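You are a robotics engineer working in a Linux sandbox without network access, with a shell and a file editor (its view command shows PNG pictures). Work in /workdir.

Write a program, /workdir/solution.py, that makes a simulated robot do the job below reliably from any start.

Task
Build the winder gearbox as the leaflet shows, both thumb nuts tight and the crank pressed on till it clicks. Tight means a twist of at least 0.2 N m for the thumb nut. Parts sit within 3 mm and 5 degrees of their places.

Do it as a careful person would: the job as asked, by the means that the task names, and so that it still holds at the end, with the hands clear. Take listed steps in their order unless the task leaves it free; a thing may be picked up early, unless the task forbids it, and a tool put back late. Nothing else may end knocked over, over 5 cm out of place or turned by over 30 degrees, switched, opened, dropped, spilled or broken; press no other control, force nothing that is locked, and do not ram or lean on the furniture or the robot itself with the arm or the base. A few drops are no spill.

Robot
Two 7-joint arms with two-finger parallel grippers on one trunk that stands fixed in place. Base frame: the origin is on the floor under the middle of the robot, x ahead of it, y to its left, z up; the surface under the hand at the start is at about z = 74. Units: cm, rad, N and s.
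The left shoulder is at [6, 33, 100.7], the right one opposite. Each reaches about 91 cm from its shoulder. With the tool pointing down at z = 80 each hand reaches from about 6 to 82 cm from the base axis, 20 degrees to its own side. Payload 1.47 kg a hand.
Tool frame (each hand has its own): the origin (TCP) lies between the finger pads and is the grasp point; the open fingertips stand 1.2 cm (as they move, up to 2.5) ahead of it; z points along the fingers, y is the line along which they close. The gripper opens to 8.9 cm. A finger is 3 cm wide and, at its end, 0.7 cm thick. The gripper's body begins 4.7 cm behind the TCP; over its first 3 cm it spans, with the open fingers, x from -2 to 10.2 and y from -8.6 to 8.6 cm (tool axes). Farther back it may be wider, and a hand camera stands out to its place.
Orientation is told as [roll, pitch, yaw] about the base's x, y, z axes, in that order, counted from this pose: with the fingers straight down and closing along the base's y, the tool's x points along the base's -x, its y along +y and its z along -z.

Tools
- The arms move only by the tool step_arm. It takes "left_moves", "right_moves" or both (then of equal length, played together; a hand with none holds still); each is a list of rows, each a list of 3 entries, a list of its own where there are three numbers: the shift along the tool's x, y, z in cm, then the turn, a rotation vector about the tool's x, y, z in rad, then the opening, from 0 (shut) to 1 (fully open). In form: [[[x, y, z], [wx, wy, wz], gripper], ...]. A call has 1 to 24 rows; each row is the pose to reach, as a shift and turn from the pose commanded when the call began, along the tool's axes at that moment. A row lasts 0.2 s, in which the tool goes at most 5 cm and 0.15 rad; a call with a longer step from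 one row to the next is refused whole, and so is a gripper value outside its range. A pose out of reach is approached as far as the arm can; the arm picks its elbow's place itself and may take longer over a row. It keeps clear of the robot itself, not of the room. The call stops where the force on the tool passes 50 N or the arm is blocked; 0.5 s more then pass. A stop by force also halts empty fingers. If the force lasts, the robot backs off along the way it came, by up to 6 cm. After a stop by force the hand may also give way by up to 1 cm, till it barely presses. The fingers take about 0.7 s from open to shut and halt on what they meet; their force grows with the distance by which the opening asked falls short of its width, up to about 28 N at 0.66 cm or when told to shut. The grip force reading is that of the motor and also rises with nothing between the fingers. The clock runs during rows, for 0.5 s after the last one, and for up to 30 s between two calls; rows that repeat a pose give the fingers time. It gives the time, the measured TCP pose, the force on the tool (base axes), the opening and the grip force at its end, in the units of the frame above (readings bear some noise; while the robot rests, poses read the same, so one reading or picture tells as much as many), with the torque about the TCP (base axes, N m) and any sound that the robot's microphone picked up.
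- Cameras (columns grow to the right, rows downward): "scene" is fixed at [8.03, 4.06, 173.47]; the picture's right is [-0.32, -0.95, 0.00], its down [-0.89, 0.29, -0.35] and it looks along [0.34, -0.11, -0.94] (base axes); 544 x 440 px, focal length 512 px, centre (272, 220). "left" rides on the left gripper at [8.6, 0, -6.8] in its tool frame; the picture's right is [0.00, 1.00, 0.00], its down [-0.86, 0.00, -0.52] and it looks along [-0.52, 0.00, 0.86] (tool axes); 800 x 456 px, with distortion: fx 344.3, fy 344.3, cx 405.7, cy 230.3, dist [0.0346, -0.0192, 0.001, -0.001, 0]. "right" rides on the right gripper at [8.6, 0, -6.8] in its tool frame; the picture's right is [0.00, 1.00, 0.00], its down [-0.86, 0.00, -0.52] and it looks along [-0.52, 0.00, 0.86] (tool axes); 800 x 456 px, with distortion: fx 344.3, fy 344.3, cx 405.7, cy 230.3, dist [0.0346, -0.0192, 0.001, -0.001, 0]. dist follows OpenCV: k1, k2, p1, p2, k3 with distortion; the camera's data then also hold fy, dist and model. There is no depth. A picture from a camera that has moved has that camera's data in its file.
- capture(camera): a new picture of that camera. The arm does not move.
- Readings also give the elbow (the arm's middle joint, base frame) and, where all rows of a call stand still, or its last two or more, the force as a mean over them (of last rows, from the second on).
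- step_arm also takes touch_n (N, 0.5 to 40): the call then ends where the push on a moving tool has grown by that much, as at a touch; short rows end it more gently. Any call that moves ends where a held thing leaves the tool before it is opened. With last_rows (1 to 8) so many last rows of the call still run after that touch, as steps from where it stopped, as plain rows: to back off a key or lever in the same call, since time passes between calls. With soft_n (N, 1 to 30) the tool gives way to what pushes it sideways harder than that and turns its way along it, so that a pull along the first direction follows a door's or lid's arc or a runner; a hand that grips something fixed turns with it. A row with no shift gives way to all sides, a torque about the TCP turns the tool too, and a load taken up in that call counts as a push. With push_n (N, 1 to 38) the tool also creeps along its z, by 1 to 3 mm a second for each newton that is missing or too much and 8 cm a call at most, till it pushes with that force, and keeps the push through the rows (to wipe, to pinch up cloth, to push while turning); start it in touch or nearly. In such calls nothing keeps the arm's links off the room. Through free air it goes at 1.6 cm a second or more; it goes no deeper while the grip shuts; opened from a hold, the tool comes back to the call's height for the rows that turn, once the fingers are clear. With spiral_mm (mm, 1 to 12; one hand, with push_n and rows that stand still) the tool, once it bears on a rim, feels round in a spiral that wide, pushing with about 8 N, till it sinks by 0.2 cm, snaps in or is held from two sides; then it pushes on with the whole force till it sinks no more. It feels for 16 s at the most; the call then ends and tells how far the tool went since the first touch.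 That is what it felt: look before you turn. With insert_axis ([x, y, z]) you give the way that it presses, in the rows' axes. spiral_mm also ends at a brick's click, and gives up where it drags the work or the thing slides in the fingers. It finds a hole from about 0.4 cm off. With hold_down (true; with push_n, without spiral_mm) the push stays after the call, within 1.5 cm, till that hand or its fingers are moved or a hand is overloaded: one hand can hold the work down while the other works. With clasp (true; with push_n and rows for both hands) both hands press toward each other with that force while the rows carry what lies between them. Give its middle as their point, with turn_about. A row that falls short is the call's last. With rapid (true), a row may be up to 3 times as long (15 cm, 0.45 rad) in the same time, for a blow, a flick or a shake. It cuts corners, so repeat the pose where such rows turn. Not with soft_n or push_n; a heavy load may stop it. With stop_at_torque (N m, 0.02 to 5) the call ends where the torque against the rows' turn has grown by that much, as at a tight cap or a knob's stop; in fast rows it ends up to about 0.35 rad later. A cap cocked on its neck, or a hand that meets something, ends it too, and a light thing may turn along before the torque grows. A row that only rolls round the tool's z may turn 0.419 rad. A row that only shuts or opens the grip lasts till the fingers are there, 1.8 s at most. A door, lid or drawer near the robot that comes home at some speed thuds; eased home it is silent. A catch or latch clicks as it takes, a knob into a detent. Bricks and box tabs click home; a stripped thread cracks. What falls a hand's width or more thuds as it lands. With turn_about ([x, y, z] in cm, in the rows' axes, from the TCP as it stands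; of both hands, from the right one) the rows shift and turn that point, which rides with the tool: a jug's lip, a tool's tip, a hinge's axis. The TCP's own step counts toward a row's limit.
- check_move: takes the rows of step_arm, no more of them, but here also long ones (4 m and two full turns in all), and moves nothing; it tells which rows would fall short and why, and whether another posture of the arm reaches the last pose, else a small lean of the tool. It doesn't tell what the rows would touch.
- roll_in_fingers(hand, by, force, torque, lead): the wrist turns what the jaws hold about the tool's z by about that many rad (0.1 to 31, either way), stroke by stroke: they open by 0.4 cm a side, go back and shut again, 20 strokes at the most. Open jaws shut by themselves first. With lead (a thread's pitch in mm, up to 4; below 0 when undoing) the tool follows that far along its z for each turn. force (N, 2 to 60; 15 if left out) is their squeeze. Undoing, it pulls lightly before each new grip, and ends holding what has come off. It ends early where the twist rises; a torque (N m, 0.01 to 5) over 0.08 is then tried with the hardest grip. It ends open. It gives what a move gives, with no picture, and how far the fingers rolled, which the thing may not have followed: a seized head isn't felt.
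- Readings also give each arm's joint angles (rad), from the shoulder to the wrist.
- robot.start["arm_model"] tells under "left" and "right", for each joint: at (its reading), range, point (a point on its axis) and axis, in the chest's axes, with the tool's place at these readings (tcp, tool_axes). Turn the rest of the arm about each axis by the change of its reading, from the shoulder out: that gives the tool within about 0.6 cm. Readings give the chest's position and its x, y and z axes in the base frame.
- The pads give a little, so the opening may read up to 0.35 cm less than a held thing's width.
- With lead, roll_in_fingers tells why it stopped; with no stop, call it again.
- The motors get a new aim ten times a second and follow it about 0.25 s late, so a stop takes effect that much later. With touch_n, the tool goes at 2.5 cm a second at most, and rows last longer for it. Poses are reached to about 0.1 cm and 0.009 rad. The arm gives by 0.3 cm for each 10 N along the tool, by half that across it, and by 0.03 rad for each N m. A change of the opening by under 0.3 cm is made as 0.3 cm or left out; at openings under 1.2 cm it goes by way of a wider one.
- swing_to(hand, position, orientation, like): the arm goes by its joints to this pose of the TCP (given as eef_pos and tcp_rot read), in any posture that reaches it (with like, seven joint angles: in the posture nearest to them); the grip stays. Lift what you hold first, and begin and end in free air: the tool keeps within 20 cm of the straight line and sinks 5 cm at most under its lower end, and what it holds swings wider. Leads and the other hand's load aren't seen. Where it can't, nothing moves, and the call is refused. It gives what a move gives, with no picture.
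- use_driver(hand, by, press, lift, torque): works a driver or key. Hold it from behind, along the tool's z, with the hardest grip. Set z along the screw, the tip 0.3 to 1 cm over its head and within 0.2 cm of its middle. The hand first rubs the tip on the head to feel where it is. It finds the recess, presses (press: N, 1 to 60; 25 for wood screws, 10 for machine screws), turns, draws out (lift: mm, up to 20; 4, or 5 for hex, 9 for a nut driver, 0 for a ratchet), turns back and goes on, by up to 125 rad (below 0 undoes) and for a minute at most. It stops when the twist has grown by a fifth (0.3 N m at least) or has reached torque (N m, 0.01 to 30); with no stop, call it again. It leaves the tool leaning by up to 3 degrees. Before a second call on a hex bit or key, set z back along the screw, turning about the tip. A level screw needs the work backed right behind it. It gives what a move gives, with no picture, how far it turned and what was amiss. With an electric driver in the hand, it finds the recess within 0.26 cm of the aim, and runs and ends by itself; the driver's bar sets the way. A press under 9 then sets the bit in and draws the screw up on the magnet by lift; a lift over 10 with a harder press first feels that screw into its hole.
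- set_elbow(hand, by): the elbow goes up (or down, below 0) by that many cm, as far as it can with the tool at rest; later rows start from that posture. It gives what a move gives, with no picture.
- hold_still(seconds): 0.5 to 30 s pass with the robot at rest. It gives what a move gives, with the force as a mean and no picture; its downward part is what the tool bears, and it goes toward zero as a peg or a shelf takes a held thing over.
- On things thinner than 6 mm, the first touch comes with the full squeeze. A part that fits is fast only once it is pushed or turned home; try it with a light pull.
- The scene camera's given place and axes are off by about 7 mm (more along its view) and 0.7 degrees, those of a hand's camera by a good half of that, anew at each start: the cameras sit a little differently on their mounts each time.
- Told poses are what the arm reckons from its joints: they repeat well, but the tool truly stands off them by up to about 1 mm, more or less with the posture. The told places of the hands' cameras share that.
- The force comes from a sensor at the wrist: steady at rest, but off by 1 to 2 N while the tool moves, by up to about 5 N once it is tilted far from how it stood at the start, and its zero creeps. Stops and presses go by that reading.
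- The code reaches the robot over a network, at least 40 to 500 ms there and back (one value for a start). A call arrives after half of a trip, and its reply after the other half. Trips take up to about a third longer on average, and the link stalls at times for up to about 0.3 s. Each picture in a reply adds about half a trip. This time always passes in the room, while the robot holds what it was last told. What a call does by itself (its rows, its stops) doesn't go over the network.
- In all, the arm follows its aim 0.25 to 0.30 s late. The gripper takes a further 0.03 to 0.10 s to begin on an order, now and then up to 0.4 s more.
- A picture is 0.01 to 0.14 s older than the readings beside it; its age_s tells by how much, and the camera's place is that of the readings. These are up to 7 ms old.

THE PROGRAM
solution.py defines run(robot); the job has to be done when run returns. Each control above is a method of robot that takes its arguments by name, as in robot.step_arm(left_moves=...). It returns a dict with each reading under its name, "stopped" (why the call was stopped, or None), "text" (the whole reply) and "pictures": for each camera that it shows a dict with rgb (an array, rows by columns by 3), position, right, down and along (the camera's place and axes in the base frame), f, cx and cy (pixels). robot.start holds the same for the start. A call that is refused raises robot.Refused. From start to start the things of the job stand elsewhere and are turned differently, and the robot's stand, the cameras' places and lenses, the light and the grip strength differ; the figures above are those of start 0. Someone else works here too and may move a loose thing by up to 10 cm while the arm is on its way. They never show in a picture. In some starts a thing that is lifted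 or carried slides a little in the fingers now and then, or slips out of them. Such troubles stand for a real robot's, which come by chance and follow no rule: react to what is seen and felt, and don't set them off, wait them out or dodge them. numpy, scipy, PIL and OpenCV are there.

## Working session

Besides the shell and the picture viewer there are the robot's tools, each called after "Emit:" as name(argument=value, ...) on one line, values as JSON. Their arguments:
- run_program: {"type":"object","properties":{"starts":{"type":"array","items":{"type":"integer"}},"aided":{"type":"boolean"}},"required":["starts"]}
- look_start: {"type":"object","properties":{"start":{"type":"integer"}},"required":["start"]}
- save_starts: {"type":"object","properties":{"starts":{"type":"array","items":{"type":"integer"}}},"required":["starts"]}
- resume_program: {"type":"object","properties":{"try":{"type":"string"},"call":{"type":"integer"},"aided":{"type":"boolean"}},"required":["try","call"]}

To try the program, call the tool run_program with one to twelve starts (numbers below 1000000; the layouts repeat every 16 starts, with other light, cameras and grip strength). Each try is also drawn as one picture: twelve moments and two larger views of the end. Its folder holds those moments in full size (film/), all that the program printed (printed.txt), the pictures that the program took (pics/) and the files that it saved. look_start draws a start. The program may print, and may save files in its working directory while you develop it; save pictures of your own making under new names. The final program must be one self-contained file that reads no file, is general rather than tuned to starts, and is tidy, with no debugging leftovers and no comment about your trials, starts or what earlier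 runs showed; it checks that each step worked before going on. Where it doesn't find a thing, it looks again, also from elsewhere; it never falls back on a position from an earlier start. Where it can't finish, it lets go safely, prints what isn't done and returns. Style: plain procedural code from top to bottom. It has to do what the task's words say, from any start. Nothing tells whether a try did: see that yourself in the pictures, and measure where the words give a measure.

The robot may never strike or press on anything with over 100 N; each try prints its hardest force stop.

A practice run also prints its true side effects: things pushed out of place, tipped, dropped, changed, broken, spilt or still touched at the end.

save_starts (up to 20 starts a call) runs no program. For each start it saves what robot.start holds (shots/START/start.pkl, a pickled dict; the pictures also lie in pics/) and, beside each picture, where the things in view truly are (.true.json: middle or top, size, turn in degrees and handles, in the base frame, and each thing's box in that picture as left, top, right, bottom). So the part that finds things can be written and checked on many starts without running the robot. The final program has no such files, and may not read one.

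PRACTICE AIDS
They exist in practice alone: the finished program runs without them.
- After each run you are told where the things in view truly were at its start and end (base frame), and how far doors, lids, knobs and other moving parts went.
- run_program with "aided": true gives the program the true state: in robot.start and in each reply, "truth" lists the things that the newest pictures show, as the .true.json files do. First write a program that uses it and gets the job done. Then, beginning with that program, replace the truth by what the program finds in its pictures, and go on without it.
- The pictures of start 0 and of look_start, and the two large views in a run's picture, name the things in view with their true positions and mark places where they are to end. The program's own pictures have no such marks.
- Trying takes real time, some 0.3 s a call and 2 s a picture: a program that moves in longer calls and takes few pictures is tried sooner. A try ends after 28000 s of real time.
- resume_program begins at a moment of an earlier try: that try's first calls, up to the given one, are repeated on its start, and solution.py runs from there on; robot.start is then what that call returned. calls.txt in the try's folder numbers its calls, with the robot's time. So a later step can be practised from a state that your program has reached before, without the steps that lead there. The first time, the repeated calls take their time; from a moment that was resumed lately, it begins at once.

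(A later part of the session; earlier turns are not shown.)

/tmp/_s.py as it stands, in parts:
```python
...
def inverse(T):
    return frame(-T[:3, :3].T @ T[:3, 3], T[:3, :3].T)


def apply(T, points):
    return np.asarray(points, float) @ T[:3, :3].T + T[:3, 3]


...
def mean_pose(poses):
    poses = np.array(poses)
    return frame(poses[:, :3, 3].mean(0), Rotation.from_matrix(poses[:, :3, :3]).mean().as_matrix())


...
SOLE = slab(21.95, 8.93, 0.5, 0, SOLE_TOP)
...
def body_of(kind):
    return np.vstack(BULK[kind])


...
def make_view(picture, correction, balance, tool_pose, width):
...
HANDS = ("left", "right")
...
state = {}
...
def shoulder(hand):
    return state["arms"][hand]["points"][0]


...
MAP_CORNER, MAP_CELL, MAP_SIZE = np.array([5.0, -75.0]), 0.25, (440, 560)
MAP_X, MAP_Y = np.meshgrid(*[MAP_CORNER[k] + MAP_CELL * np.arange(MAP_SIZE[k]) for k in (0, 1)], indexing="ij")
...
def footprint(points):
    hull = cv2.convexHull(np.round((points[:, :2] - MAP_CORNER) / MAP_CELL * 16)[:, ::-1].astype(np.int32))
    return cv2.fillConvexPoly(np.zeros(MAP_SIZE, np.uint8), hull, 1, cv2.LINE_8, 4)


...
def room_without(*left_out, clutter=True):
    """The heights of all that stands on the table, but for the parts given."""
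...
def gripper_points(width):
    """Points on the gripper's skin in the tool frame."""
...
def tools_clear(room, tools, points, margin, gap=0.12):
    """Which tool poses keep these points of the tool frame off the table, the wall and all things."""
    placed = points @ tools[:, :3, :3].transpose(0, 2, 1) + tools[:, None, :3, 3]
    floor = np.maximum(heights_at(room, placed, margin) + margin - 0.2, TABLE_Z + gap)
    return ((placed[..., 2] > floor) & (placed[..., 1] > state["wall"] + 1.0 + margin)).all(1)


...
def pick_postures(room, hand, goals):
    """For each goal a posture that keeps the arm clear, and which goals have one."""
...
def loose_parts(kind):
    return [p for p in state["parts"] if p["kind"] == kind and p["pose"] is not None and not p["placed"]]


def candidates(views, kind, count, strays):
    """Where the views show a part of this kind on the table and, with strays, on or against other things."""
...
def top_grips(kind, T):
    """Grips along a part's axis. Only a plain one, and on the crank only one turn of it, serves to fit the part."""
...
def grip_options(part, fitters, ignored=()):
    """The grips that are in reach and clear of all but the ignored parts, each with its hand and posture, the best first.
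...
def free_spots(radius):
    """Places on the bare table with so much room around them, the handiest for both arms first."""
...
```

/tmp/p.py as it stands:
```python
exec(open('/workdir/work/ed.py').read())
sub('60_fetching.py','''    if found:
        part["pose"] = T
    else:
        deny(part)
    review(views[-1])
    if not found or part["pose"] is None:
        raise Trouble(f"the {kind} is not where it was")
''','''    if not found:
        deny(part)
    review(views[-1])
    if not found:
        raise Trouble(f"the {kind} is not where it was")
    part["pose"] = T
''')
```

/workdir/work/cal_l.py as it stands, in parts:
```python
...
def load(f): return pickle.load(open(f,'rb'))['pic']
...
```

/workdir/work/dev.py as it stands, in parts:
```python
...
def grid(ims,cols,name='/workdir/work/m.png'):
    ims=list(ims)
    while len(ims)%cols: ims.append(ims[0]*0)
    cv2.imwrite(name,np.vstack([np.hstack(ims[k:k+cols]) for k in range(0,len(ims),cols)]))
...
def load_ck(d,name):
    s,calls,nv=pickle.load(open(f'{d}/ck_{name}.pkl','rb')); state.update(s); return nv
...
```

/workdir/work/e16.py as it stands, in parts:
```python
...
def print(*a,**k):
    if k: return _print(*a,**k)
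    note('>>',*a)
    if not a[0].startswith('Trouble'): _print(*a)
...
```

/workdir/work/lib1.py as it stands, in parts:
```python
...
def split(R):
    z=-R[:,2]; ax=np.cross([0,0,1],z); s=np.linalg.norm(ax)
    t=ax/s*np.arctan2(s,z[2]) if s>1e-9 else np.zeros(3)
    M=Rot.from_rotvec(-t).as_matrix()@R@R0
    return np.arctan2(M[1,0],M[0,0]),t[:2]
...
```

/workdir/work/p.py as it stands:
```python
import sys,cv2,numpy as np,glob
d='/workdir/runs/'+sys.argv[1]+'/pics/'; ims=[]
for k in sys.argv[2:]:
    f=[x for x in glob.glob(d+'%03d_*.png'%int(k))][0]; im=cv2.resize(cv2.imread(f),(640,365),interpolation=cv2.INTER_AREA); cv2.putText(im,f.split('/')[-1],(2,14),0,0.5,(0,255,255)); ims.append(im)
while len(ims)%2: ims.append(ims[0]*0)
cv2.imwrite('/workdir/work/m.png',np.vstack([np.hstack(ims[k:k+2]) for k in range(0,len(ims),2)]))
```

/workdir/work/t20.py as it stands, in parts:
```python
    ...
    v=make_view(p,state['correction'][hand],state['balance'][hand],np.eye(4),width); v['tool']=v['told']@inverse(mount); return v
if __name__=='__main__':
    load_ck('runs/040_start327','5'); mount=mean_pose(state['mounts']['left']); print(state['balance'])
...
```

```bash
cd /workdir; grep -E "^(PICK|FIT|PUT|HAND|>>|CHECKPOINT [0-9]|SEARCH)" runs/051_start445/log.txt | cut -c1-170 | head -40; ls runs/051_start445/*.pkl | grep ck | head -30; sed -n 135,175p runs/050_start445/calls.txt | tr '\n' ';'
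```

```text
CHECKPOINT 0 call 38
PICK bearing [44.26  -7.882 74.   ] [0. 0. 1.] 0.0 right fit (0, 0, 0.24) 2.4 -0.79 [-0.  0.  0.]
FIT bearing [3.63 0.   1.5 ] right
CHECKPOINT 1 call 61
PICK bearing [ 55.026 -29.995  74.   ] [0. 0. 1.] 0.0 right fit (0, 0, 0.24) 2.3 -1.57 [-0.  0.  0.]
FIT bearing [0.  0.  1.5] right
CHECKPOINT 2 call 84
PICK bearing [ 45.816 -34.286  74.   ] [0. 0. 1.] 0.0 right fit (0, 0, 0.24) 2.0 -1.57 [-0.  0.  0.]
FIT bearing [-3.63  0.    1.5 ] right
CHECKPOINT 3 call 108
PICK spool pinion [43.75  21.563 75.872] [-0.664  0.711 -0.233] -2.389 left hand over (0, 0, 1.1) 3.6 -0.82 [0. 0. 0.]
HAND OVER
FIT spool pinion [3.63 0.   1.4 ] right
CHECKPOINT 4 call 146
PICK double gear [73.161 13.559 74.016] [-0.  0.  1.] 0.0 left fit (0, 0, 4.7) 3.4 -1.83 [-0. -0.  0.]
FIT double gear [0.  0.  1.4] left
CHECKPOINT 5 call 168
PICK crank gear [36.589 -8.992 74.199] [ 0. -0.  1.] 0.0 left fit (0, 0, 4.9) 2.4 -2.62 [0. 0. 0.]
FIT crank gear [-3.63  0.    1.4 ] left
CHECKPOINT 6 call 191
PICK spacer [39.439  0.432 74.003] [0. 0. 1.] 0.0 right fit (0, 0, 2.0) 2.4 2.36 [-0.  0.  0.]
FIT spacer [8.26 0.   2.  ] right
CHECKPOINT 7 call 208
PICK spacer [43.316 16.474 73.956] [-0.  0.  1.] -0.0 left fit (0, 0, 2.0) 2.0 -2.09 [-0. -0.  0.]
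FIT spacer [-8.26  0.    2.  ] left
CHECKPOINT 8 call 227
PICK plate [37.881 15.872 74.   ] [0. 0. 1.] -1.578 left fit (0, 0, 0.15) 2.2 1.56 [-0.  0.  0.]
FIT plate [0. 0. 6.] left
CHECKPOINT 9 call 249
PICK bearing [ 63.772 -33.961  74.   ] [0. 0. 1.] 0.0 right fit (0, 0, 0.24) 3.2 0.79 [-0.  0.  0.]
FIT bearing [3.63 0.   6.4 ] right
CHECKPOINT 10 call 274
PICK bearing [ 50.355 -41.262  74.   ] [0. 0. 1.] 0.0 right fit (0, 0, 0.24) 2.2 -1.83 [-0.  0.  0.]
FIT bearing [0.  0.  6.4] right
CHECKPOINT 11 call 297
PICK bearing [ 73.464 -42.185  74.   ] [-0.  0.  1.] 0.0 right put down (0, 0, 0.24) 18.5 0.79 [ 0.106 -0.106  0.   ]
PUT DOWN
PICK bearing [41.  0. 74.] [0. 0. 1.] 1.571 right fit (0, 0, 0.24) 2.2 2.36 [0. 0. 0.]
FIT bearing [-3.63  0.    6.4 ] right
CHECKPOINT 12 call 342
runs/051_start445/ck_0.pkl
runs/051_start445/ck_1.pkl
runs/051_start445/ck_10.pkl
runs/051_start445/ck_11.pkl
runs/051_start445/ck_12.pkl
runs/051_start445/ck_13.pkl
runs/051_start445/ck_14.pkl
runs/051_start445/ck_2.pkl
runs/051_start445/ck_3.pkl
runs/051_start445/ck_4.pkl
runs/051_start445/ck_5.pkl
runs/051_start445/ck_6.pkl
runs/051_start445/ck_7.pkl
runs/051_start445/ck_8.pkl
runs/051_start445/ck_9.pkl
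runs/051_start445/ck_end.pkl
runs/051_start445/ck_take.pkl
135 282.0 s capture;136 284.1 s step_arm;137 288.5 s step_arm;138 291.3 s step_arm;139 297.1 s step_arm;140 298.5 s step_arm;141 300.1 s step_arm;142 301.8 s step_arm;143 303.0 s step_arm;144 304.3 s step_arm;145 307.1 s step_arm;146 308.4 s step_arm;147 313.1 s swing_to;148 314.4 s step_arm;149 317.7 s swing_to;150 318.1 s capture;151 320.3 s step_arm;152 320.7 s capture;153 322.5 s step_arm;154 324.9 s swing_to;155 325.4 s capture;156 328.5 s swing_to;157 331.4 s swing_to;158 331.9 s capture;159 335.1 s swing_to;160 335.6 s capture;161 343.5 s swing_to;162 343.9 s capture;163 347.0 s swing_to;164 347.4 s capture;165 350.5 s swing_to;166 350.9 s capture;167 355.6 s swing_to;168 355.9 s capture;169 359.1 s swing_to;170 359.4 s capture;171 362.6 s swing_to;172 363.0 s capture;173 367.1 s swing_to;174 367.4 s capture;175 370.5 s swing_to;
```

```bash
cd /workdir; ls runs/050_start445/pics | grep png | sed -n 38,62p | tr '\n' ' '; cat runs/050_start445/pics/045_left.json 2>/dev/null | head -c 700; cat > work/t30.py <<'E'
exec(open('/workdir/work/dev.py').read())
def pic_view(run,k,width=0):
    f=glob.glob(f'/workdir/runs/{run}/pics/{k:03d}_*.png')[0]; hand=f.split('_')[-1][:-4]
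    p=json.load(open(f[:-4]+'.json')); p['rgb']=cv2.imread(f)[:,:,::-1]
    told=make_view(p,np.eye(4),1,None,0)['told']
    v=make_view(p,state['correction'][hand],state['balance'][hand],told@inverse(mean_pose(state['mounts'][hand])),width); v['id']=k; v['hand']=hand
    return v
E
```

```text
1028_right.png 1030_right.png 1032_right.png 1034_right.png 1036_right.png 1039_right.png 1041_right.png 1043_right.png 1047_left.png 1049_left.png 1051_left.png 1053_left.png 1055_left.png 1057_left.png 1059_left.png 1061_left.png 1063_left.png 1065_left.png 1067_left.png 1069_left.png 1071_left.png 1073_left.png 1075_left.png 1077_left.png 1079_left.png 
```

```bash
cd /workdir; ls runs/050_start445/pics | grep png | sort -n | awk -F_ '$1>145 && $1<215' | tr '\n' ' '; cat runs/050_start445/pics/155_*.json | head -c 900; python work/p.py 050_start445 150 152 155 158 160 162
```

```text
150_left.png 153_right.png 163_right.png 180_left.png 182_left.png 186_left.png 189_left.png 191_left.png 194_left.png 196_left.png 198_left.png 200_left.png 202_left.png 205_left.png 207_left.png 209_left.png 211_left.png 213_left.png cat: 'runs/050_start445/pics/155_*.json': No such file or directory
Traceback (most recent call last):
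  File "/workdir/work/p.py", line 4, in <module>
    f=[x for x in glob.glob(d+'%03d_*.png'%int(k))][0]; im=cv2.resize(cv2.imread(f),(640,365),interpolation=cv2.INTER_AREA); cv2.putText(im,f.split('/')[-1],(2,14),0,0.5,(0,255,255)); ims.append(im)
      ~~~~~~~~~~~~~~~~~~~~~~~~~~~~~~~~~~~~~~~~~~~~~^^^
IndexError: list index out of range
```

View /workdir/work/m.png

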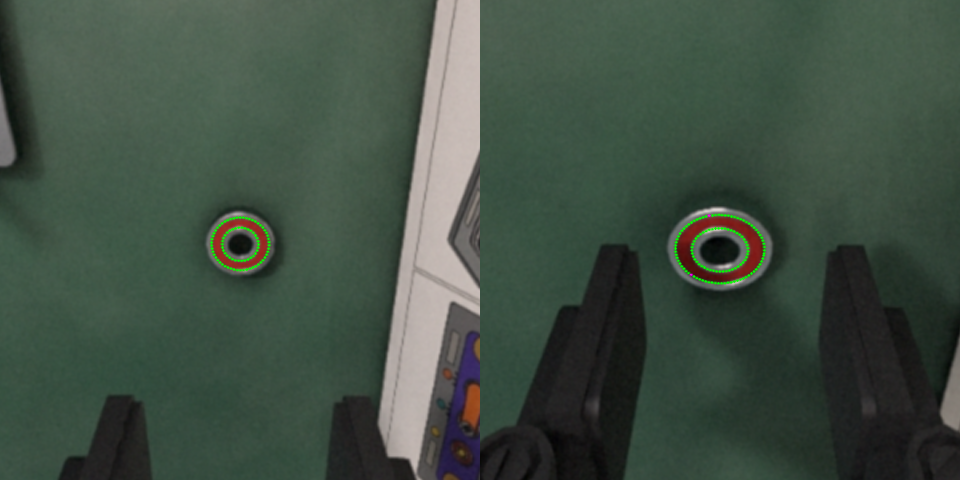

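```bash
cd /workdir; python work/p.py 050_start445 180 182 186 189 191 194
```

```text
(no output)
```

View /workdir/work/m.png

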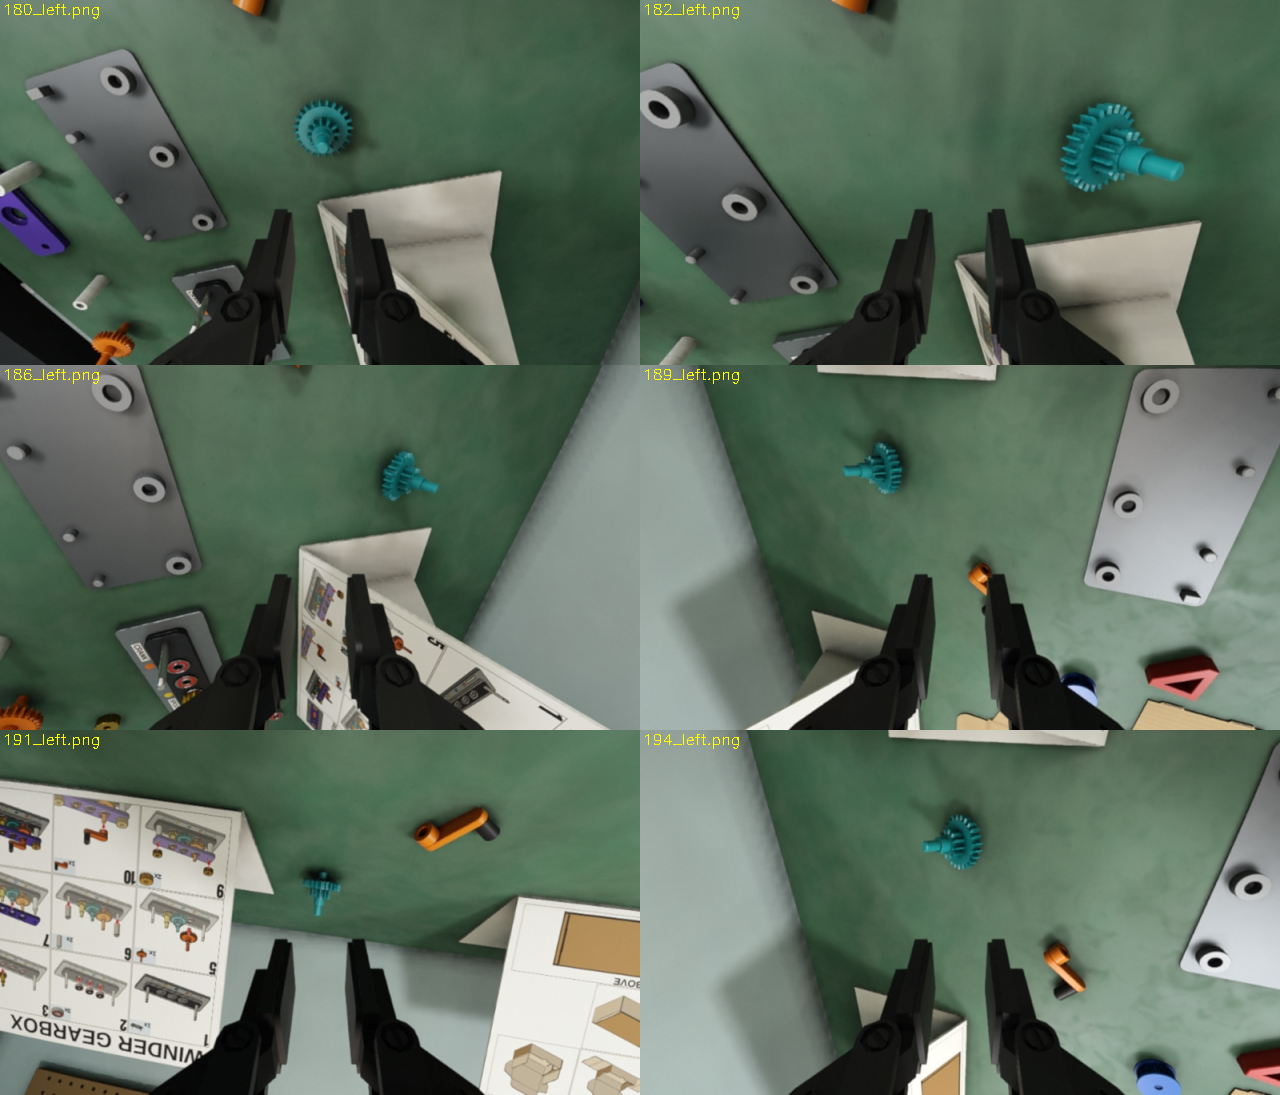

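```bash
cd /workdir; cat > work/t31.py <<'E'
exec(open('/workdir/work/t30.py').read())
load_ck('/workdir/runs/051_start445','4')
part=loose_parts('double gear')[0]; part['pose']=None
vs=[pic_view('050_start445',k,2.3) for k in (186,189,191)]
c=candidates(vs,'double gear',1,True)
for s,T in c: print(s,T[:3,3],T[:3,2])
T=part['pose']=c[0][1]
state['now']={h+'_joint angles':state['parked'][h] for h in HANDS}
print(len(grip_options(part,HANDS)))
room=room_without(part,clutter=False)
G=[g for g in top_grips('double gear',T) if g['tool'][2,2]<-0.55]
goals=np.array([g['tool'] for g in G])
cl=tools_clear(room,goals,gripper_points(2.3),0.25,0.05)
q,f=pick_postures(room,'left',goals)
print(len(G),cl.sum(),f.sum(),(cl&f).sum())
for g,a,b in zip(G,cl,f):
    if g['tool'][0,2]>0.0: print(g['tool'][:3,3],g['tool'][:3,2],g['tool'][:3,0],a,b, np.linalg.norm(g['tool'][:3,3]-17*g['tool'][:3,2]-shoulder('left')).round(1))
pickle.dump(T,open('/tmp/T445.pkl','wb'))
E
python work/t31.py
```

```text
0.914628993391084 [80.571 13.157 74.294] [ 0.501 -0.039  0.864]
0.8513375606810667 [80.581 13.157 74.294] [ 0.499 -0.039  0.866]
0
228 121 0 0
[82.998 14.149 80.999] [ 0.08  -0.48  -0.874] [ 0.776 -0.52   0.356] True False 76.6
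[83.129 13.581 81.135] [ 0.004 -0.25  -0.968] [ 0.893 -0.435  0.116] True False 78.6
[82.745 13.779 81.129] [ 0.181 -0.331 -0.926] [ 0.875 -0.376  0.306] True False 75.0
[83.001 13.242 81.195] [ 0.055 -0.114 -0.992] [ 0.968 -0.236  0.081] True False 78.2
[82.582 13.349 81.204] [ 0.247 -0.159 -0.956] [ 0.938 -0.208  0.276] True False 74.4
[82.952 12.878 81.206] [ 0.075  0.032 -0.997] [ 0.997 -0.022  0.074] True False 78.5
[82.52  12.886 81.219] [ 0.271  0.027 -0.962] [ 0.962 -0.028  0.271] True False 74.9
[82.987 12.514 81.17 ] [ 0.061  0.178 -0.982] [0.977 0.191 0.095] False False 79.6
[82.564 12.424 81.173] [ 0.254  0.212 -0.944] [0.945 0.152 0.289] False False 76.3
[83.102 12.175 81.088] [ 0.015  0.314 -0.949] [0.91  0.39  0.143] False False 81.3
[82.71  11.993 81.069] [ 0.195  0.385 -0.902] [0.888 0.32  0.329] False False 78.5
[82.948 11.623 80.914] [ 0.1    0.534 -0.84 ] [0.795 0.464 0.39 ] False False 81.4
[82.998 14.149 80.999] [ 0.08  -0.48  -0.874] [-0.776  0.52  -0.356] True False 76.6
[83.129 13.581 81.135] [ 0.004 -0.25  -0.968] [-0.893  0.435 -0.116] True False 78.6
[82.745 13.779 81.129] [ 0.181 -0.331 -0.926] [-0.875  0.376 -0.306] True False 75.0
[83.001 13.242 81.195] [ 0.055 -0.114 -0.992] [-0.968  0.236 -0.081] True False 78.2
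[82.582 13.349 81.204] [ 0.247 -0.159 -0.956] [-0.938  0.208 -0.276] True False 74.4
[82.952 12.878 81.206] [ 0.075  0.032 -0.997] [-0.997  0.022 -0.074] True False 78.5
[82.52  12.886 81.219] [ 0.271  0.027 -0.962] [-0.962  0.028 -0.271] True False 74.9
[82.987 12.514 81.17 ] [ 0.061  0.178 -0.982] [-0.977 -0.191 -0.095] False False 79.6
[82.564 12.424 81.173] [ 0.254  0.212 -0.944] [-0.945 -0.152 -0.289] False False 76.3
[83.102 12.175 81.088] [ 0.015  0.314 -0.949] [-0.91  -0.39  -0.143] False False 81.3
[82.71  11.993 81.069] [ 0.195  0.385 -0.902] [-0.888 -0.32  -0.329] False False 78.5
[82.948 11.623 80.914] [ 0.1    0.534 -0.84 ] [-0.795 -0.464 -0.39 ] False False 81.4
```

```bash
cd /workdir; ls runs/050_start444/film; grep -n -E "roll" runs/050_start444/calls.txt; cat runs/050_start444/printed.txt | head -20; ls runs/050_start444/pics | grep png | sort -n | awk -F_ '$1>520 && $1<800' | tr '\n' ' '
```

```text
00_0s.png
01_103s.png
02_207s.png
03_496s.png
04_867s.png
05_1195s.png
06_1633s.png
07_2251s.png
08_2916s.png
09_3583s.png
10_4183s.png
11_4664s.png
411:411 823.1 s roll_in_fingers
412:412 866.2 s roll_in_fingers
Trouble: the bearing has slipped out of the fingers.
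Trouble: the thumb nut has slipped out of the fingers.
Trouble: the thumb nut has slipped out of the fingers.
Trouble: the thumb nut does not take the thread this way up.
Trouble: the thumb nut has slipped out of the fingers.
Trouble: no thumb nut is to be had.
Trouble: no thumb nut is to be had.
Trouble: no thumb nut is to be had.
Trouble: no thumb nut is to be had.
Trouble: no thumb nut is to be had.
Trouble: no thumb nut is to be had.
Trouble: no thumb nut is to be had.
Trouble: no thumb nut is to be had.
Trouble: no thumb nut is to be had.
Not fitted: thumb nut, crank.
532_right.png 534_right.png 536_right.png 541_left.png 544_left.png 546_left.png 551_right.png 553_right.png 555_right.png 558_right.png 561_right.png 563_right.png 565_right.png 568_left.png 570_left.png 573_left.png 575_left.png 578_right.png 581_right.png 583_right.png 586_right.png 589_right.png 591_right.png 593_right.png 596_right.png 598_right.png 600_right.png 603_right.png 605_right.png 607_right.png 609_right.png 611_right.png 616_left.png 618_left.png 620_left.png 622_left.png 624_left.png 626_left.png 628_left.png 631_left.png 633_left.png 635_left.png 637_left.png 639_left.png 641_left.png 643_left.png 645_left.png 649_right.png 652_right.png 654_right.png 658_left.png 661_left.png 663_left.png 668_right.png 670_right.png 672_right.png 674_right.png 677_right.png 680_right.png 682_right.png 685_left.png 687_left.png 690_left.png 692_left.png 695_right.png 697_right.png 699_right.png 702_right.png 705_right.png 707_right.png 709_right.png 713_right.png 715_right.png 717_right.png 720_right.png 722_right.png 724_right.png 726_right.png 728_right.png 732_left.png 734_left.png 736_left.png 738_left.png 740_left.png 742_left.png 744_left.png 747_left.png 749_left.png 751_left.png 753_left.png 756_left.png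 758_left.png 760_left.png 762_left.png 766_right.png 768_right.png 770_right.png 774_left.png 777_left.png 779_left.png 784_right.png 786_right.png 788_right.png 791_right.png 794_right.png 796_right.png 798_right.png 
```

```bash
cd /workdir; cat > work/cams.py <<'E'
import sys,glob,json,numpy as np
run,a,b=sys.argv[1],int(sys.argv[2]),int(sys.argv[3])
for f in sorted(glob.glob(f'/workdir/runs/{run}/pics/*.json'),key=lambda f:int(f.split('/')[-1].split('_')[0])):
    k=int(f.split('/')[-1].split('_')[0])
    if a<=k<=b:
        p=json.load(open(f)); R=np.array([p['right'],p['down'],p['along']]).T
        M=np.array([[0,1,0],[-0.86,0,-0.52],[-0.52,0,0.86]]).T; Rt=R@M.T
        print(f.split('/')[-1][:-5],(np.array(p['position'])-Rt@[8.6,0,-6.8]).round(1),Rt[:,2].round(2),p.get('time',''))
E
python work/cams.py 050_start444 440 560; sed -n 418,530p runs/050_start444/calls.txt | awk '{printf "%s %s %s; ", $1,$2,substr($4,1,4)}'
```

```text
440_right [ 56.4 -20.1  87.8] [-0.  0. -1.] 
442_right [ 56.3 -20.   79.2] [-0.  0. -1.] 
448_right [ 56.5 -15.1  87.1] [-0.  0. -1.] 
472_right [ 43.4 -22.7  87.8] [-0.   -0.   -1.01] 
474_right [ 43.4 -22.6  79.2] [-0.   -0.   -1.01] 
482_right [ 48.7 -16.1  93. ] [-0.   -0.   -1.01] 
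484_right [38.9 -5.4 93.3] [ 0.41 -0.44 -0.8 ] 
486_right [ 48.8 -16.   93. ] [-0.   -0.   -1.01] 
490_right [ 43.4 -19.3  87.8] [-0.  0. -1.] 
492_right [ 43.4 -19.3  79.2] [-0.  0. -1.] 
498_right [56.5  1.5 87.1] [-0. -0. -1.] 
505_right [44.   0.1 79.8] [-0.  0. -1.] 
517_left [44.   5.7 86.8] [-0.   -0.44 -0.9 ] 
519_left [43.9  2.  79.2] [-0.   -0.44 -0.9 ] 
532_right [42.  -1.1 92.9] [-0.    0.   -1.01] 
534_right [ 47.1 -14.8  93.3] [-0.21  0.57 -0.8 ] 
536_right [42.1 -1.1 93. ] [-0.01  0.   -1.  ] 
541_left [42.  -1.  96.9] [ 0.    0.   -1.01] 
544_left [41.9 -1.1 96.9] [-0. -0. -1.] 
546_left [29.6 10.6 96.4] [ 0.44 -0.42 -0.8 ] 
551_right [42.  -1.1 86.9] [-0.  0. -1.] 
553_right [ 45.8 -11.4  88.5] [-0.21  0.57 -0.8 ] 
555_right [42. -1. 87.] [-0.  0. -1.] 
558_right [ 48.  -32.9 104. ] [ 0. -0. -1.] 
418 874.2 step; 419 876.3 step; 420 877.4 swin; 421 880.9 swin; 422 881.1 capt; 423 882.8 step; 424 883.0 capt; 425 884.4 step; 426 886.5 step; 427 887.6 step; 428 889.4 step; 429 892.4 swin; 430 893.3 step; 431 895.5 swin; 432 895.8 capt; 433 897.6 swin; 434 897.8 capt; 435 901.7 swin; 436 901.9 capt; 437 912.9 step; 438 914.8 swin; 439 915.1 capt; 440 916.7 step; 441 916.9 capt; 442 918.2 step; 443 920.4 step; 444 921.5 step; 445 923.2 step; 446 925.7 swin; 447 925.9 capt; 448 927.6 step; 449 929.5 step; 450 933.5 step; 451 934.6 step; 452 944.0 swin; 453 945.3 step; 454 945.5 capt; 455 946.8 step; 456 948.6 step; 457 951.5 step; 458 952.7 step; 459 954.4 step; 460 955.7 step; 461 959.4 swin; 462 962.4 swin; 463 963.8 step; 464 965.7 swin; 465 965.9 capt; 466 967.6 step; 467 967.8 capt; 468 969.2 step; 469 971.5 step; 470 972.7 step; 471 974.4 step; 472 989.3 swin; 473 991.2 swin; 474 993.1 step; 475 995.2 step; 476 996.4 step; 477 999.2 swin; 478 1001.3 swin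; 479 1003.5 swin; 480 1003.7 capt; 481 1007.5 swin; 482 1007.7 capt; 483 1009.6 swin; 484 1009.8 capt; 485 1016.3 swin; 486 1018.9 swin; 487 1021.8 swin; 488 1021.9 capt; 489 1025.5 swin; 490 1028.2 swin; 491 1028.4 capt; 492 1031.2 swin; 493 1031.4 capt; 494 1045.2 swin; 495 1048.2 swin; 496 1050.2 swin; 497 1052.0 swin; 498 1052.2 capt; 499 1056.1 swin; 500 1056.2 capt; 501 1058.2 swin; 502 1058.4 capt; 503 1075.8 swin; 504 1076.0 capt; 505 1079.5 swin; 506 1082.7 swin; 507 1082.9 capt; 508 1085.5 swin; 509 1085.7 capt; 510 1088.5 swin; 511 1088.8 capt; 512 1093.7 swin; 513 1095.8 swin; 514 1096.0 capt; 515 1097.9 swin; 516 1098.0 capt; 517 1102.2 swin; 518 1105.3 swin; 519 1105.5 capt; 520 1108.2 swin; 521 1108.4 capt; 522 1129.0 swin; 523 1131.5 swin; 524 1131.7 capt; 525 1134.7 swin; 526 1134.9 capt; 527 1137.5 swin; 528 1137.8 capt; 529 1143.2 swin; 530 1145.2 swin; 
```

```bash
cd /workdir; cat > work/t32.py <<'E'
exec(open('/workdir/work/dev.py').read())
import re
runs={n%16:f'/workdir/runs/049_start{n}' for n in range(427,439)}
runs.update({n%16:f'/workdir/runs/042_start{n}' for n in (423,424,425,426)})
if __name__=='__main__':
  ims=[]
  for L in range(16):
    load_ck(runs[L],'12'); front=MAP_X[state['table']].min()
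    log=open(runs[L]+'/log.txt').read()
    print(L,'base',state['base'][:2,3].round(1),'front',front,'wall',state['wall'],'spots',free_spots(3.4)[:3,:2].tolist(), [m for m in re.findall(r'HAND OVER.*?swin \w \[([^\]]*)\].*?swin \w \[([^\]]*)\]',log,re.S)][:3])
    im=np.zeros(MAP_SIZE+(3,),np.uint8); im[state['table']]=60; im[state['bare']]=(40,110,40); im[state['clutter']>0]=(0,120,200); im[state['tall']>0]=(200,200,200)
    load_ck(runs[L],'0')
    for p in state['parts']: im[footprint(apply(p['pose'],body_of(p['kind'])))>0]=(255,0,255)
    im[footprint(apply(state['base'],SOLE))>0]=(255,128,0)
    im=cv2.resize(im[::-1,::-1],(336,264),interpolation=cv2.INTER_AREA); cv2.putText(im,str(L),(2,14),0,0.5,(0,255,255)); ims.append(im)
  grid(ims,4)
E
python work/t32.py
```

```text
0 base [48.5 -6.9] front 23.5 wall -49.75 spots [[29.0, 3.0], [29.0, 6.0], [32.0, 0.0]] [('33.98, -10.01, 85.07', '29.21, -18.92, 87.66')]
1 base [ 58.4 -12.1] front 33.25 wall -55.0 spots [[41.0, -3.0], [41.0, 0.0], [38.0, 0.0]] [('42.0, -10.03, 85.02', '42.47, -1.14, 90.23')]
2 base [ 58.4 -17. ] front 33.0 wall -60.0 spots [[41.0, 6.0], [38.0, 6.0], [38.0, 3.0]] [('49.98, 10.03, 85.01', '33.4, 38.41, 108.08')]
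3 base [58.5 -6.9] front 33.25 wall -49.75 spots [[41.0, -6.0], [38.0, 0.0], [41.0, -3.0]] [('41.94, -0.04, 85.04', '36.47, -14.29, 101.64')]
4 base [ 53.6 -17.1] front 28.75 wall -59.75 spots [[41.0, -6.0], [44.0, -6.0], [41.0, -3.0]] [('48.66, 3.91, 84.57', '41.95, -0.0, 85.05'), ('50.95, -8.36, 94.24', '42.05, -10.0, 85.03')]
5 base [48.5 -6.9] front 23.5 wall -50.0 spots [[41.0, 9.0], [38.0, -9.0], [41.0, 6.0]] [('42.01, 10.04, 85.0', '35.15, 0.86, 97.67')]
6 base [68.7 -7.1] front 42.75 wall -50.0 spots [[47.0, 0.0], [47.0, 3.0], [47.0, 6.0]] [('50.03, -10.01, 84.98', '50.02, -19.9, 88.06')]
7 base [ 68.6 -11.9] front 42.5 wall -54.5 spots [[47.0, -3.0], [47.0, 0.0], [50.0, -3.0]] []
8 base [58.7 -7. ] front 33.5 wall -50.25 spots [[50.0, 0.0], [50.0, 6.0], [50.0, 3.0]] [('41.98, -0.02, 85.04', '38.01, -12.45, 107.79')]
9 base [53.6 -7.1] front 28.75 wall -49.75 spots [[35.0, -3.0], [38.0, -3.0], [35.0, 0.0]] [('33.98, -10.01, 85.04', '35.07, -25.94, 121.97')]
10 base [53.6 -7.1] front 28.75 wall -50.0 spots [[41.0, 0.0], [41.0, -3.0], [41.0, 3.0]] [('42.01, -9.97, 85.01', '42.39, -1.17, 90.44')]
11 base [63.5 -7. ] front 38.0 wall -49.75 spots [[44.0, 0.0], [44.0, 3.0], [44.0, 12.0]] [('56.93, -0.17, 88.42', '33.98, -10.04, 85.02'), ('49.98, -10.04, 85.01', '50.2, -20.08, 87.67')]
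12 base [63.6 -7.1] front 38.0 wall -50.0 spots [[44.0, 0.0], [44.0, -3.0], [44.0, 3.0]] [('49.94, -10.0, 84.99', '50.02, -19.91, 87.99')]
13 base [ 53.5 -12.1] front 28.5 wall -54.75 spots [[44.0, 0.0], [44.0, 3.0], [44.0, -3.0]] [('35.46, 12.23, 82.46', '34.03, 0.01, 84.98'), ('56.38, 5.52, 92.69', '34.0, -9.96, 84.94')]
14 base [ 53.5 -17.1] front 28.5 wall -59.75 spots [[35.0, 3.0], [35.0, 6.0], [35.0, 0.0]] [('34.0, 10.01, 85.02', '40.79, 12.6, 92.48')]
15 base [63.5 -7.1] front 38.0 wall -50.0 spots [[44.0, 0.0], [44.0, 3.0], [44.0, -3.0]] [('49.98, 10.02, 84.99', '54.65, 18.86, 87.82')]
```

View /workdir/work/m.png

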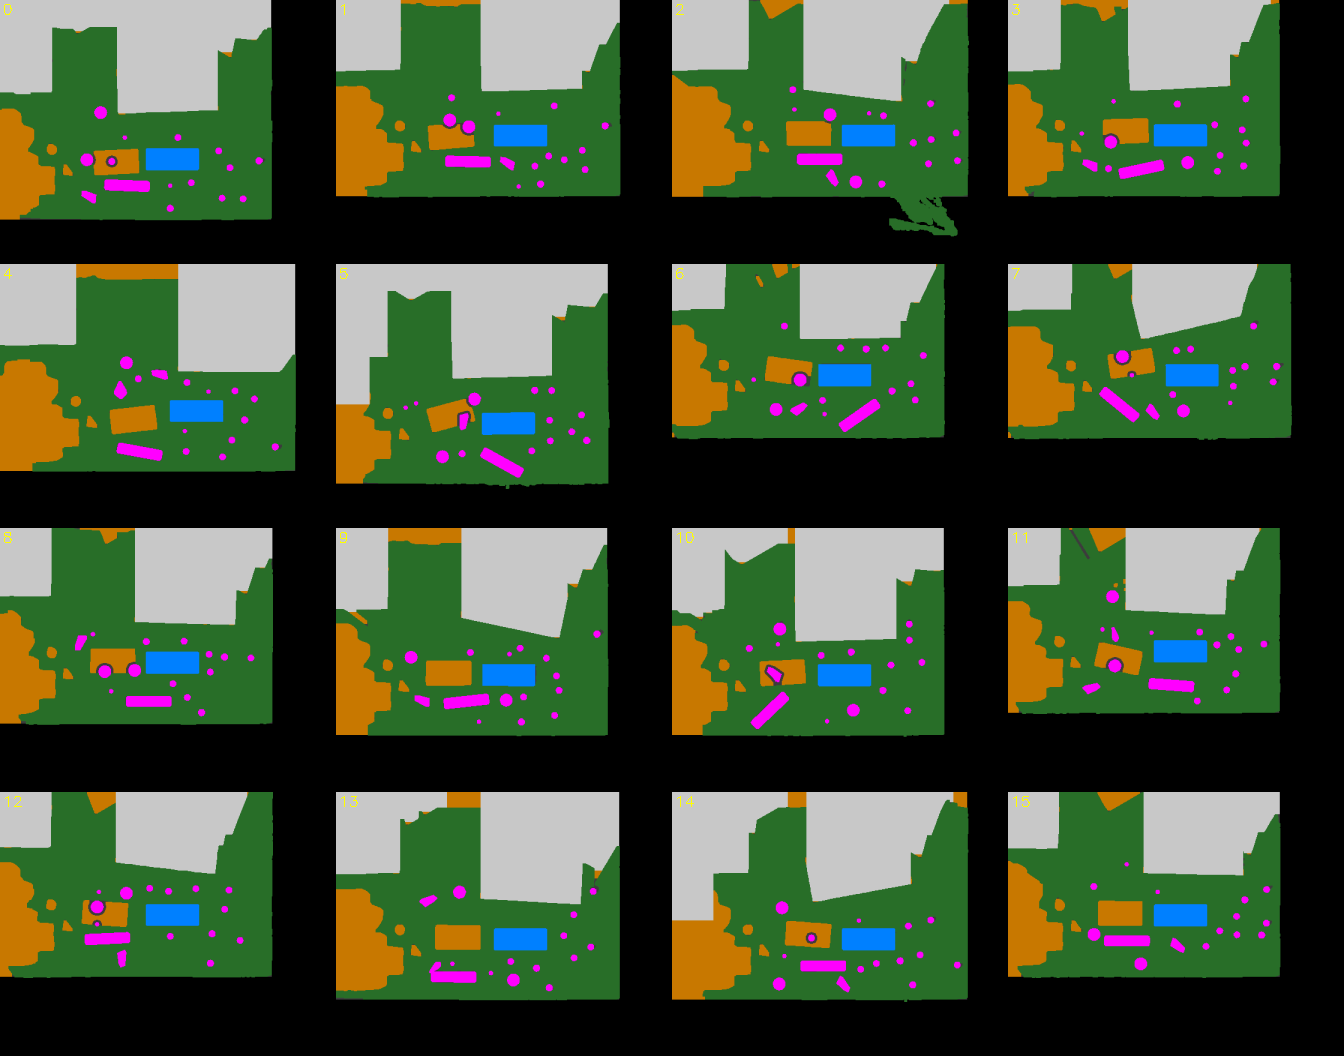

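```bash
cd /workdir; ls; ls work | head -100; wc -l src/*.py; cat src/10_geometry.py src/20_shapes.py
```

```text
pics
runs
shots
solution.py
src
start0
work
a.py
brief.sh
build.sh
c_left0.npy
c_right0.npy
cal_l.py
cal_off.py
cams.py
cols.pkl
dev.py
e1.py
e10.py
e11.py
e12.py
e13.py
e14.py
e15.py
e16.py
e2.py
e3.py
e4.py
e5.py
e6.py
e7.py
e8.py
e9.py
ed.py
fake.py
final.sh
final_038.py
final_050.py
full.sh
leaf0.png
leaf1.png
leaf2.png
leaf3.png
leaf4.png
leaf5.png
leaf6.png
lib0.py
lib1.py
m.png
m2.png
meas.py
mont.py
o1.txt
o2.txt
p.py
p1.py
p2.py
rs.sh
s.sh
sc0.png
sc1.png
sc2.png
sc3.png
src_026
src_032
src_037
src_038
src_049
t1.py
t10.py
t11.py
t12.py
t2.py
t20.py
t21.py
t22.py
t23.py
t3.py
t30.py
t31.py
t32.py
t4.py
t5.py
t6.py
t7.py
t8.py
t9.py
t_elbow.py
t_sp.py
wrap.py
    95 src/10_geometry.py
   113 src/20_shapes.py
   240 src/30_views.py
   247 src/35_finding.py
    86 src/40_arm.py
    90 src/45_room.py
   215 src/50_moves.py
   219 src/55_survey.py
   464 src/60_fetching.py
   288 src/70_fitting.py
  2057 total
"""Builds the winder gearbox: bearings, gears, spacers, plate, thumb nuts and crank."""
import itertools

import cv2
import numpy as np
from scipy.optimize import least_squares
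from scipy.spatial.transform import Rotation

# ---------------------------------------------------------------------------------------------
# Frames (4 x 4 matrices; cm and rad)
# ---------------------------------------------------------------------------------------------

UP = np.array([0.0, 0.0, 1.0])
FINGERS_DOWN = np.diag([-1.0, 1.0, -1.0])


def unit(v):
    return np.asarray(v, float) / max(np.linalg.norm(v), 1e-9)


def wrap(angle):
    return (angle + np.pi) % (2 * np.pi) - np.pi


def cross(a, b):
    return np.array([a[1] * b[2] - a[2] * b[1], a[2] * b[0] - a[0] * b[2], a[0] * b[1] - a[1] * b[0]])


def turn(rotvec):
    return cv2.Rodrigues(np.asarray(rotvec, float))[0]


def rotvec_of(R):
    return Rotation.from_matrix(R).as_rotvec()


def turn_between(a, b):
    """The shortest rotation that takes the unit vector a to the unit vector b."""
    axis = cross(a, b)
    if np.linalg.norm(axis) < 1e-9 and a @ b < 0:
        return turn(np.pi * unit(cross(a, [0.6, 0.8, 0.1])))
    return turn(unit(axis) * np.arctan2(np.linalg.norm(axis), a @ b))


def angle_between(a, b):
    return np.arctan2(np.linalg.norm(cross(a, b)), a @ b)


def heading(v):
    return np.arctan2(v[1], v[0])


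def level(angle):
    return np.array([np.cos(angle), np.sin(angle), 0.0])


def frame(place=(0, 0, 0), axes=None):
    T = np.eye(4)
    T[:3, 3] = place
    if axes is not None:
        T[:3, :3] = axes
    return T


def inverse(T):
    return frame(-T[:3, :3].T @ T[:3, 3], T[:3, :3].T)


def apply(T, points):
    return np.asarray(points, float) @ T[:3, :3].T + T[:3, 3]


def shifted(T, by):
    return frame(T[:3, 3] + by, T[:3, :3])


def turned(T, R, pivot):
    return frame(pivot + R @ (T[:3, 3] - pivot), R @ T[:3, :3])


def mean_pose(poses):
    poses = np.array(poses)
    return frame(poses[:, :3, 3].mean(0), Rotation.from_matrix(poses[:, :3, :3]).mean().as_matrix())


def tool_axes(yaw, lean=(0, 0, 0)):
    """Fingers down and turned by yaw, then leaned by a level rotation vector."""
    return turn(lean) @ turn(UP * yaw) @ FINGERS_DOWN


def yaw_and_lean(axes):
    lean = turn_between(UP, -axes[:, 2])
    return heading((lean.T @ axes @ FINGERS_DOWN)[:, 0]), rotvec_of(lean)


# ---------------------------------------------------------------------------------------------
# The parts. Each has its origin in the middle of its underside and its axis along z.
# ---------------------------------------------------------------------------------------------

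TABLE_Z = 74.0
SEAT_PITCH, STUD_PITCH = 3.63, 8.26
SOLE_TOP, BLOCK_TOP, STUD_TOP = 1.0, 2.0, 7.5
DOT_SIDE, DOT_TOP = -3.33, 1.03
GEARS = ("spool pinion", "double gear", "crank gear")
DISCS = ("bearing", "thumb nut")


def circle(radius, z, x=0.0, y=0.0, count=32):
    a = np.arange(count) * 2 * np.pi / count
    return np.c_[x + radius * np.cos(a), y + radius * np.sin(a), np.full(count, z)]


def drum(radius, z0, z1, x=0.0, bevel=0.0):
    rings = [circle(radius, z0 + bevel, x), circle(radius, z1 - bevel, x)]
    if bevel:
        rings += [circle(radius - bevel, z0, x), circle(radius - bevel, z1, x)]
    return np.vstack(rings)


def slab(length, width, corner, z0, z1):
    return np.vstack([circle(corner, z, sx * (length / 2 - corner), sy * (width / 2 - corner), 20)
                      for z in (z0, z1) for sx in (-1, 1) for sy in (-1, 1)])


def wheel(count, tip, z0, z1):
    """A disc and its teeth, which run to a ridge at both ends."""
    root = tip - 0.45
    tooth = [(r, side * half, z) for r, half in ((root - 0.05, 0.19), (tip - 0.2, 0.15), (tip, 0.08))
             for side in (-1, 1) for z in (z0 + 0.15, z1 - 0.15)]
    tooth += [(r, 0.0, z) for r in (root, tip) for z in (z0, z1)]
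    return [drum(root, z0, z1)] + [np.array(tooth) @ turn(UP * 2 * np.pi * k / count).T for k in range(count)]


def knurled(count, tip, height):
    rib = np.array([(r, side * half, z) for r, half in ((tip - 0.13, 0.14), (tip, 0.05))
                    for side in (-1, 1) for z in (0, height)])
    return [drum(tip - 0.09, 0, height)] + [rib @ turn(UP * 2 * np.pi * k / count).T for k in range(count)]


def shaft(length):
    return [drum(0.485, 0, length, bevel=0.1), drum(0.7, 0.9, 4.55)]


# Convex pieces whose union is the part.
PIECES = {
    "bearing": [drum(1.3, 0, 0.8)],
    "thumb nut": knurled(20, 1.4, 1.2),
    "spacer": [drum(0.8, 0, 4.0)],
    "spool pinion": shaft(6.05) + wheel(12, 1.38, 1.2, 2.2),
    "double gear": shaft(6.05) + wheel(24, 2.6, 1.2, 2.2) + wheel(12, 1.38, 2.1, 3.6),
    "crank gear": shaft(7.9) + wheel(24, 2.6, 2.45, 3.45),
    "plate": [slab(18.8, 4.4, 1.0, 0, 0.9)],
    "crank": [drum(1.0, 0, 1.35, bevel=0.04),
              np.vstack([drum(radius, 1.24, 1.98, x, bevel=0.04) for radius, x in ((1.0, 0), (0.8, 4.2))]),
              drum(0.73, 1.8, 4.6, 4.2, bevel=0.12)],
}
# The same with smooth wheels.
BULK = dict(PIECES, **{"thumb nut": [drum(1.38, 0, 1.2)],
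                       "spool pinion": shaft(6.05) + [drum(1.33, 1.2, 2.2)],
                       "double gear": shaft(6.05) + [drum(2.55, 1.2, 2.2), drum(1.33, 2.2, 3.6)],
                       "crank gear": shaft(7.9) + [drum(2.55, 2.45, 3.45)]})
COLOUR = {"bearing": "red", "thumb nut": "brass", "spacer": "white", "spool pinion": "yellow",
          "double gear": "teal", "crank gear": "orange", "plate": "purple", "crank": "orange"}
TEETH = {"thumb nut": 20, "spool pinion": 12, "double gear": 12, "crank gear": 24}

# The base's x runs from its CRANK end to its SPOOL end, its coloured dots lie toward -y.
SOLE = slab(21.95, 8.93, 0.5, 0, SOLE_TOP)
BLOCK = slab(18.8, 4.4, 1.0, SOLE_TOP, BLOCK_TOP)
STUDS = [drum(0.42, BLOCK_TOP, STUD_TOP, side * STUD_PITCH) for side in (-1, 1)]
DOTS = {"orange": -SEAT_PITCH, "teal": 0.0, "yellow": SEAT_PITCH}


def body_of(kind):
    return np.vstack(BULK[kind])


def height_of(kind):
    return body_of(kind)[:, 2].max()


CAMERA = np.array([8.6, 0.0, -6.8, 1.0])


def fingertip(width):
    """How far the fingertips stand ahead of the TCP at this opening."""
    return np.sqrt(5.5 ** 2 - (width / 2 - 0.93) ** 2) - 2.99


def gripper_boxes(width):
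    """The gripper as boxes (lowest corner, highest corner) in the tool frame, fingers first."""
    tip, y = fingertip(width), width / 2
    half = [((-1.5, y, tip - 4.1), (1.5, y + 0.7, tip)),
            ((-0.8, y, tip - 4.2), (0.8, y + 1.3, tip - 1.0)),
            ((-1.5, y + 0.1, -5.0), (1.5, y + 1.8, tip - 4.0)),
            ((-0.8, y + 1.0, -7.0), (0.8, y + 3.4, tip - 5.0)),
            ((-0.8, y + 2.0, -8.5), (0.8, min(y + 5.1, 8.7), tip - 6.2))]
    mirrored = [((lo[0], -hi[1], lo[2]), (hi[0], -lo[1], hi[2])) for lo, hi in half]
    body = [((-2.6, -5.2, -8.0), (2.6, 5.2, -4.7)), ((-3.9, -5.2, -17.0), (3.9, 5.2, -8.0)),
            ((-5.9, -1.8, -12.4), (-3.0, 1.8, -8.0)), ((7.0, -1.4, -10.2), (10.6, 1.4, -6.4)),
            ((3.0, -0.6, -13.0), (8.0, 0.6, -9.0))]
    return np.array(half + mirrored + body, float)


def box_corners(boxes):
    pick = np.array([(i, j, k) for i in (0, 1) for j in (0, 1) for k in (0, 1)])
    return boxes[:, pick, np.arange(3)]
```

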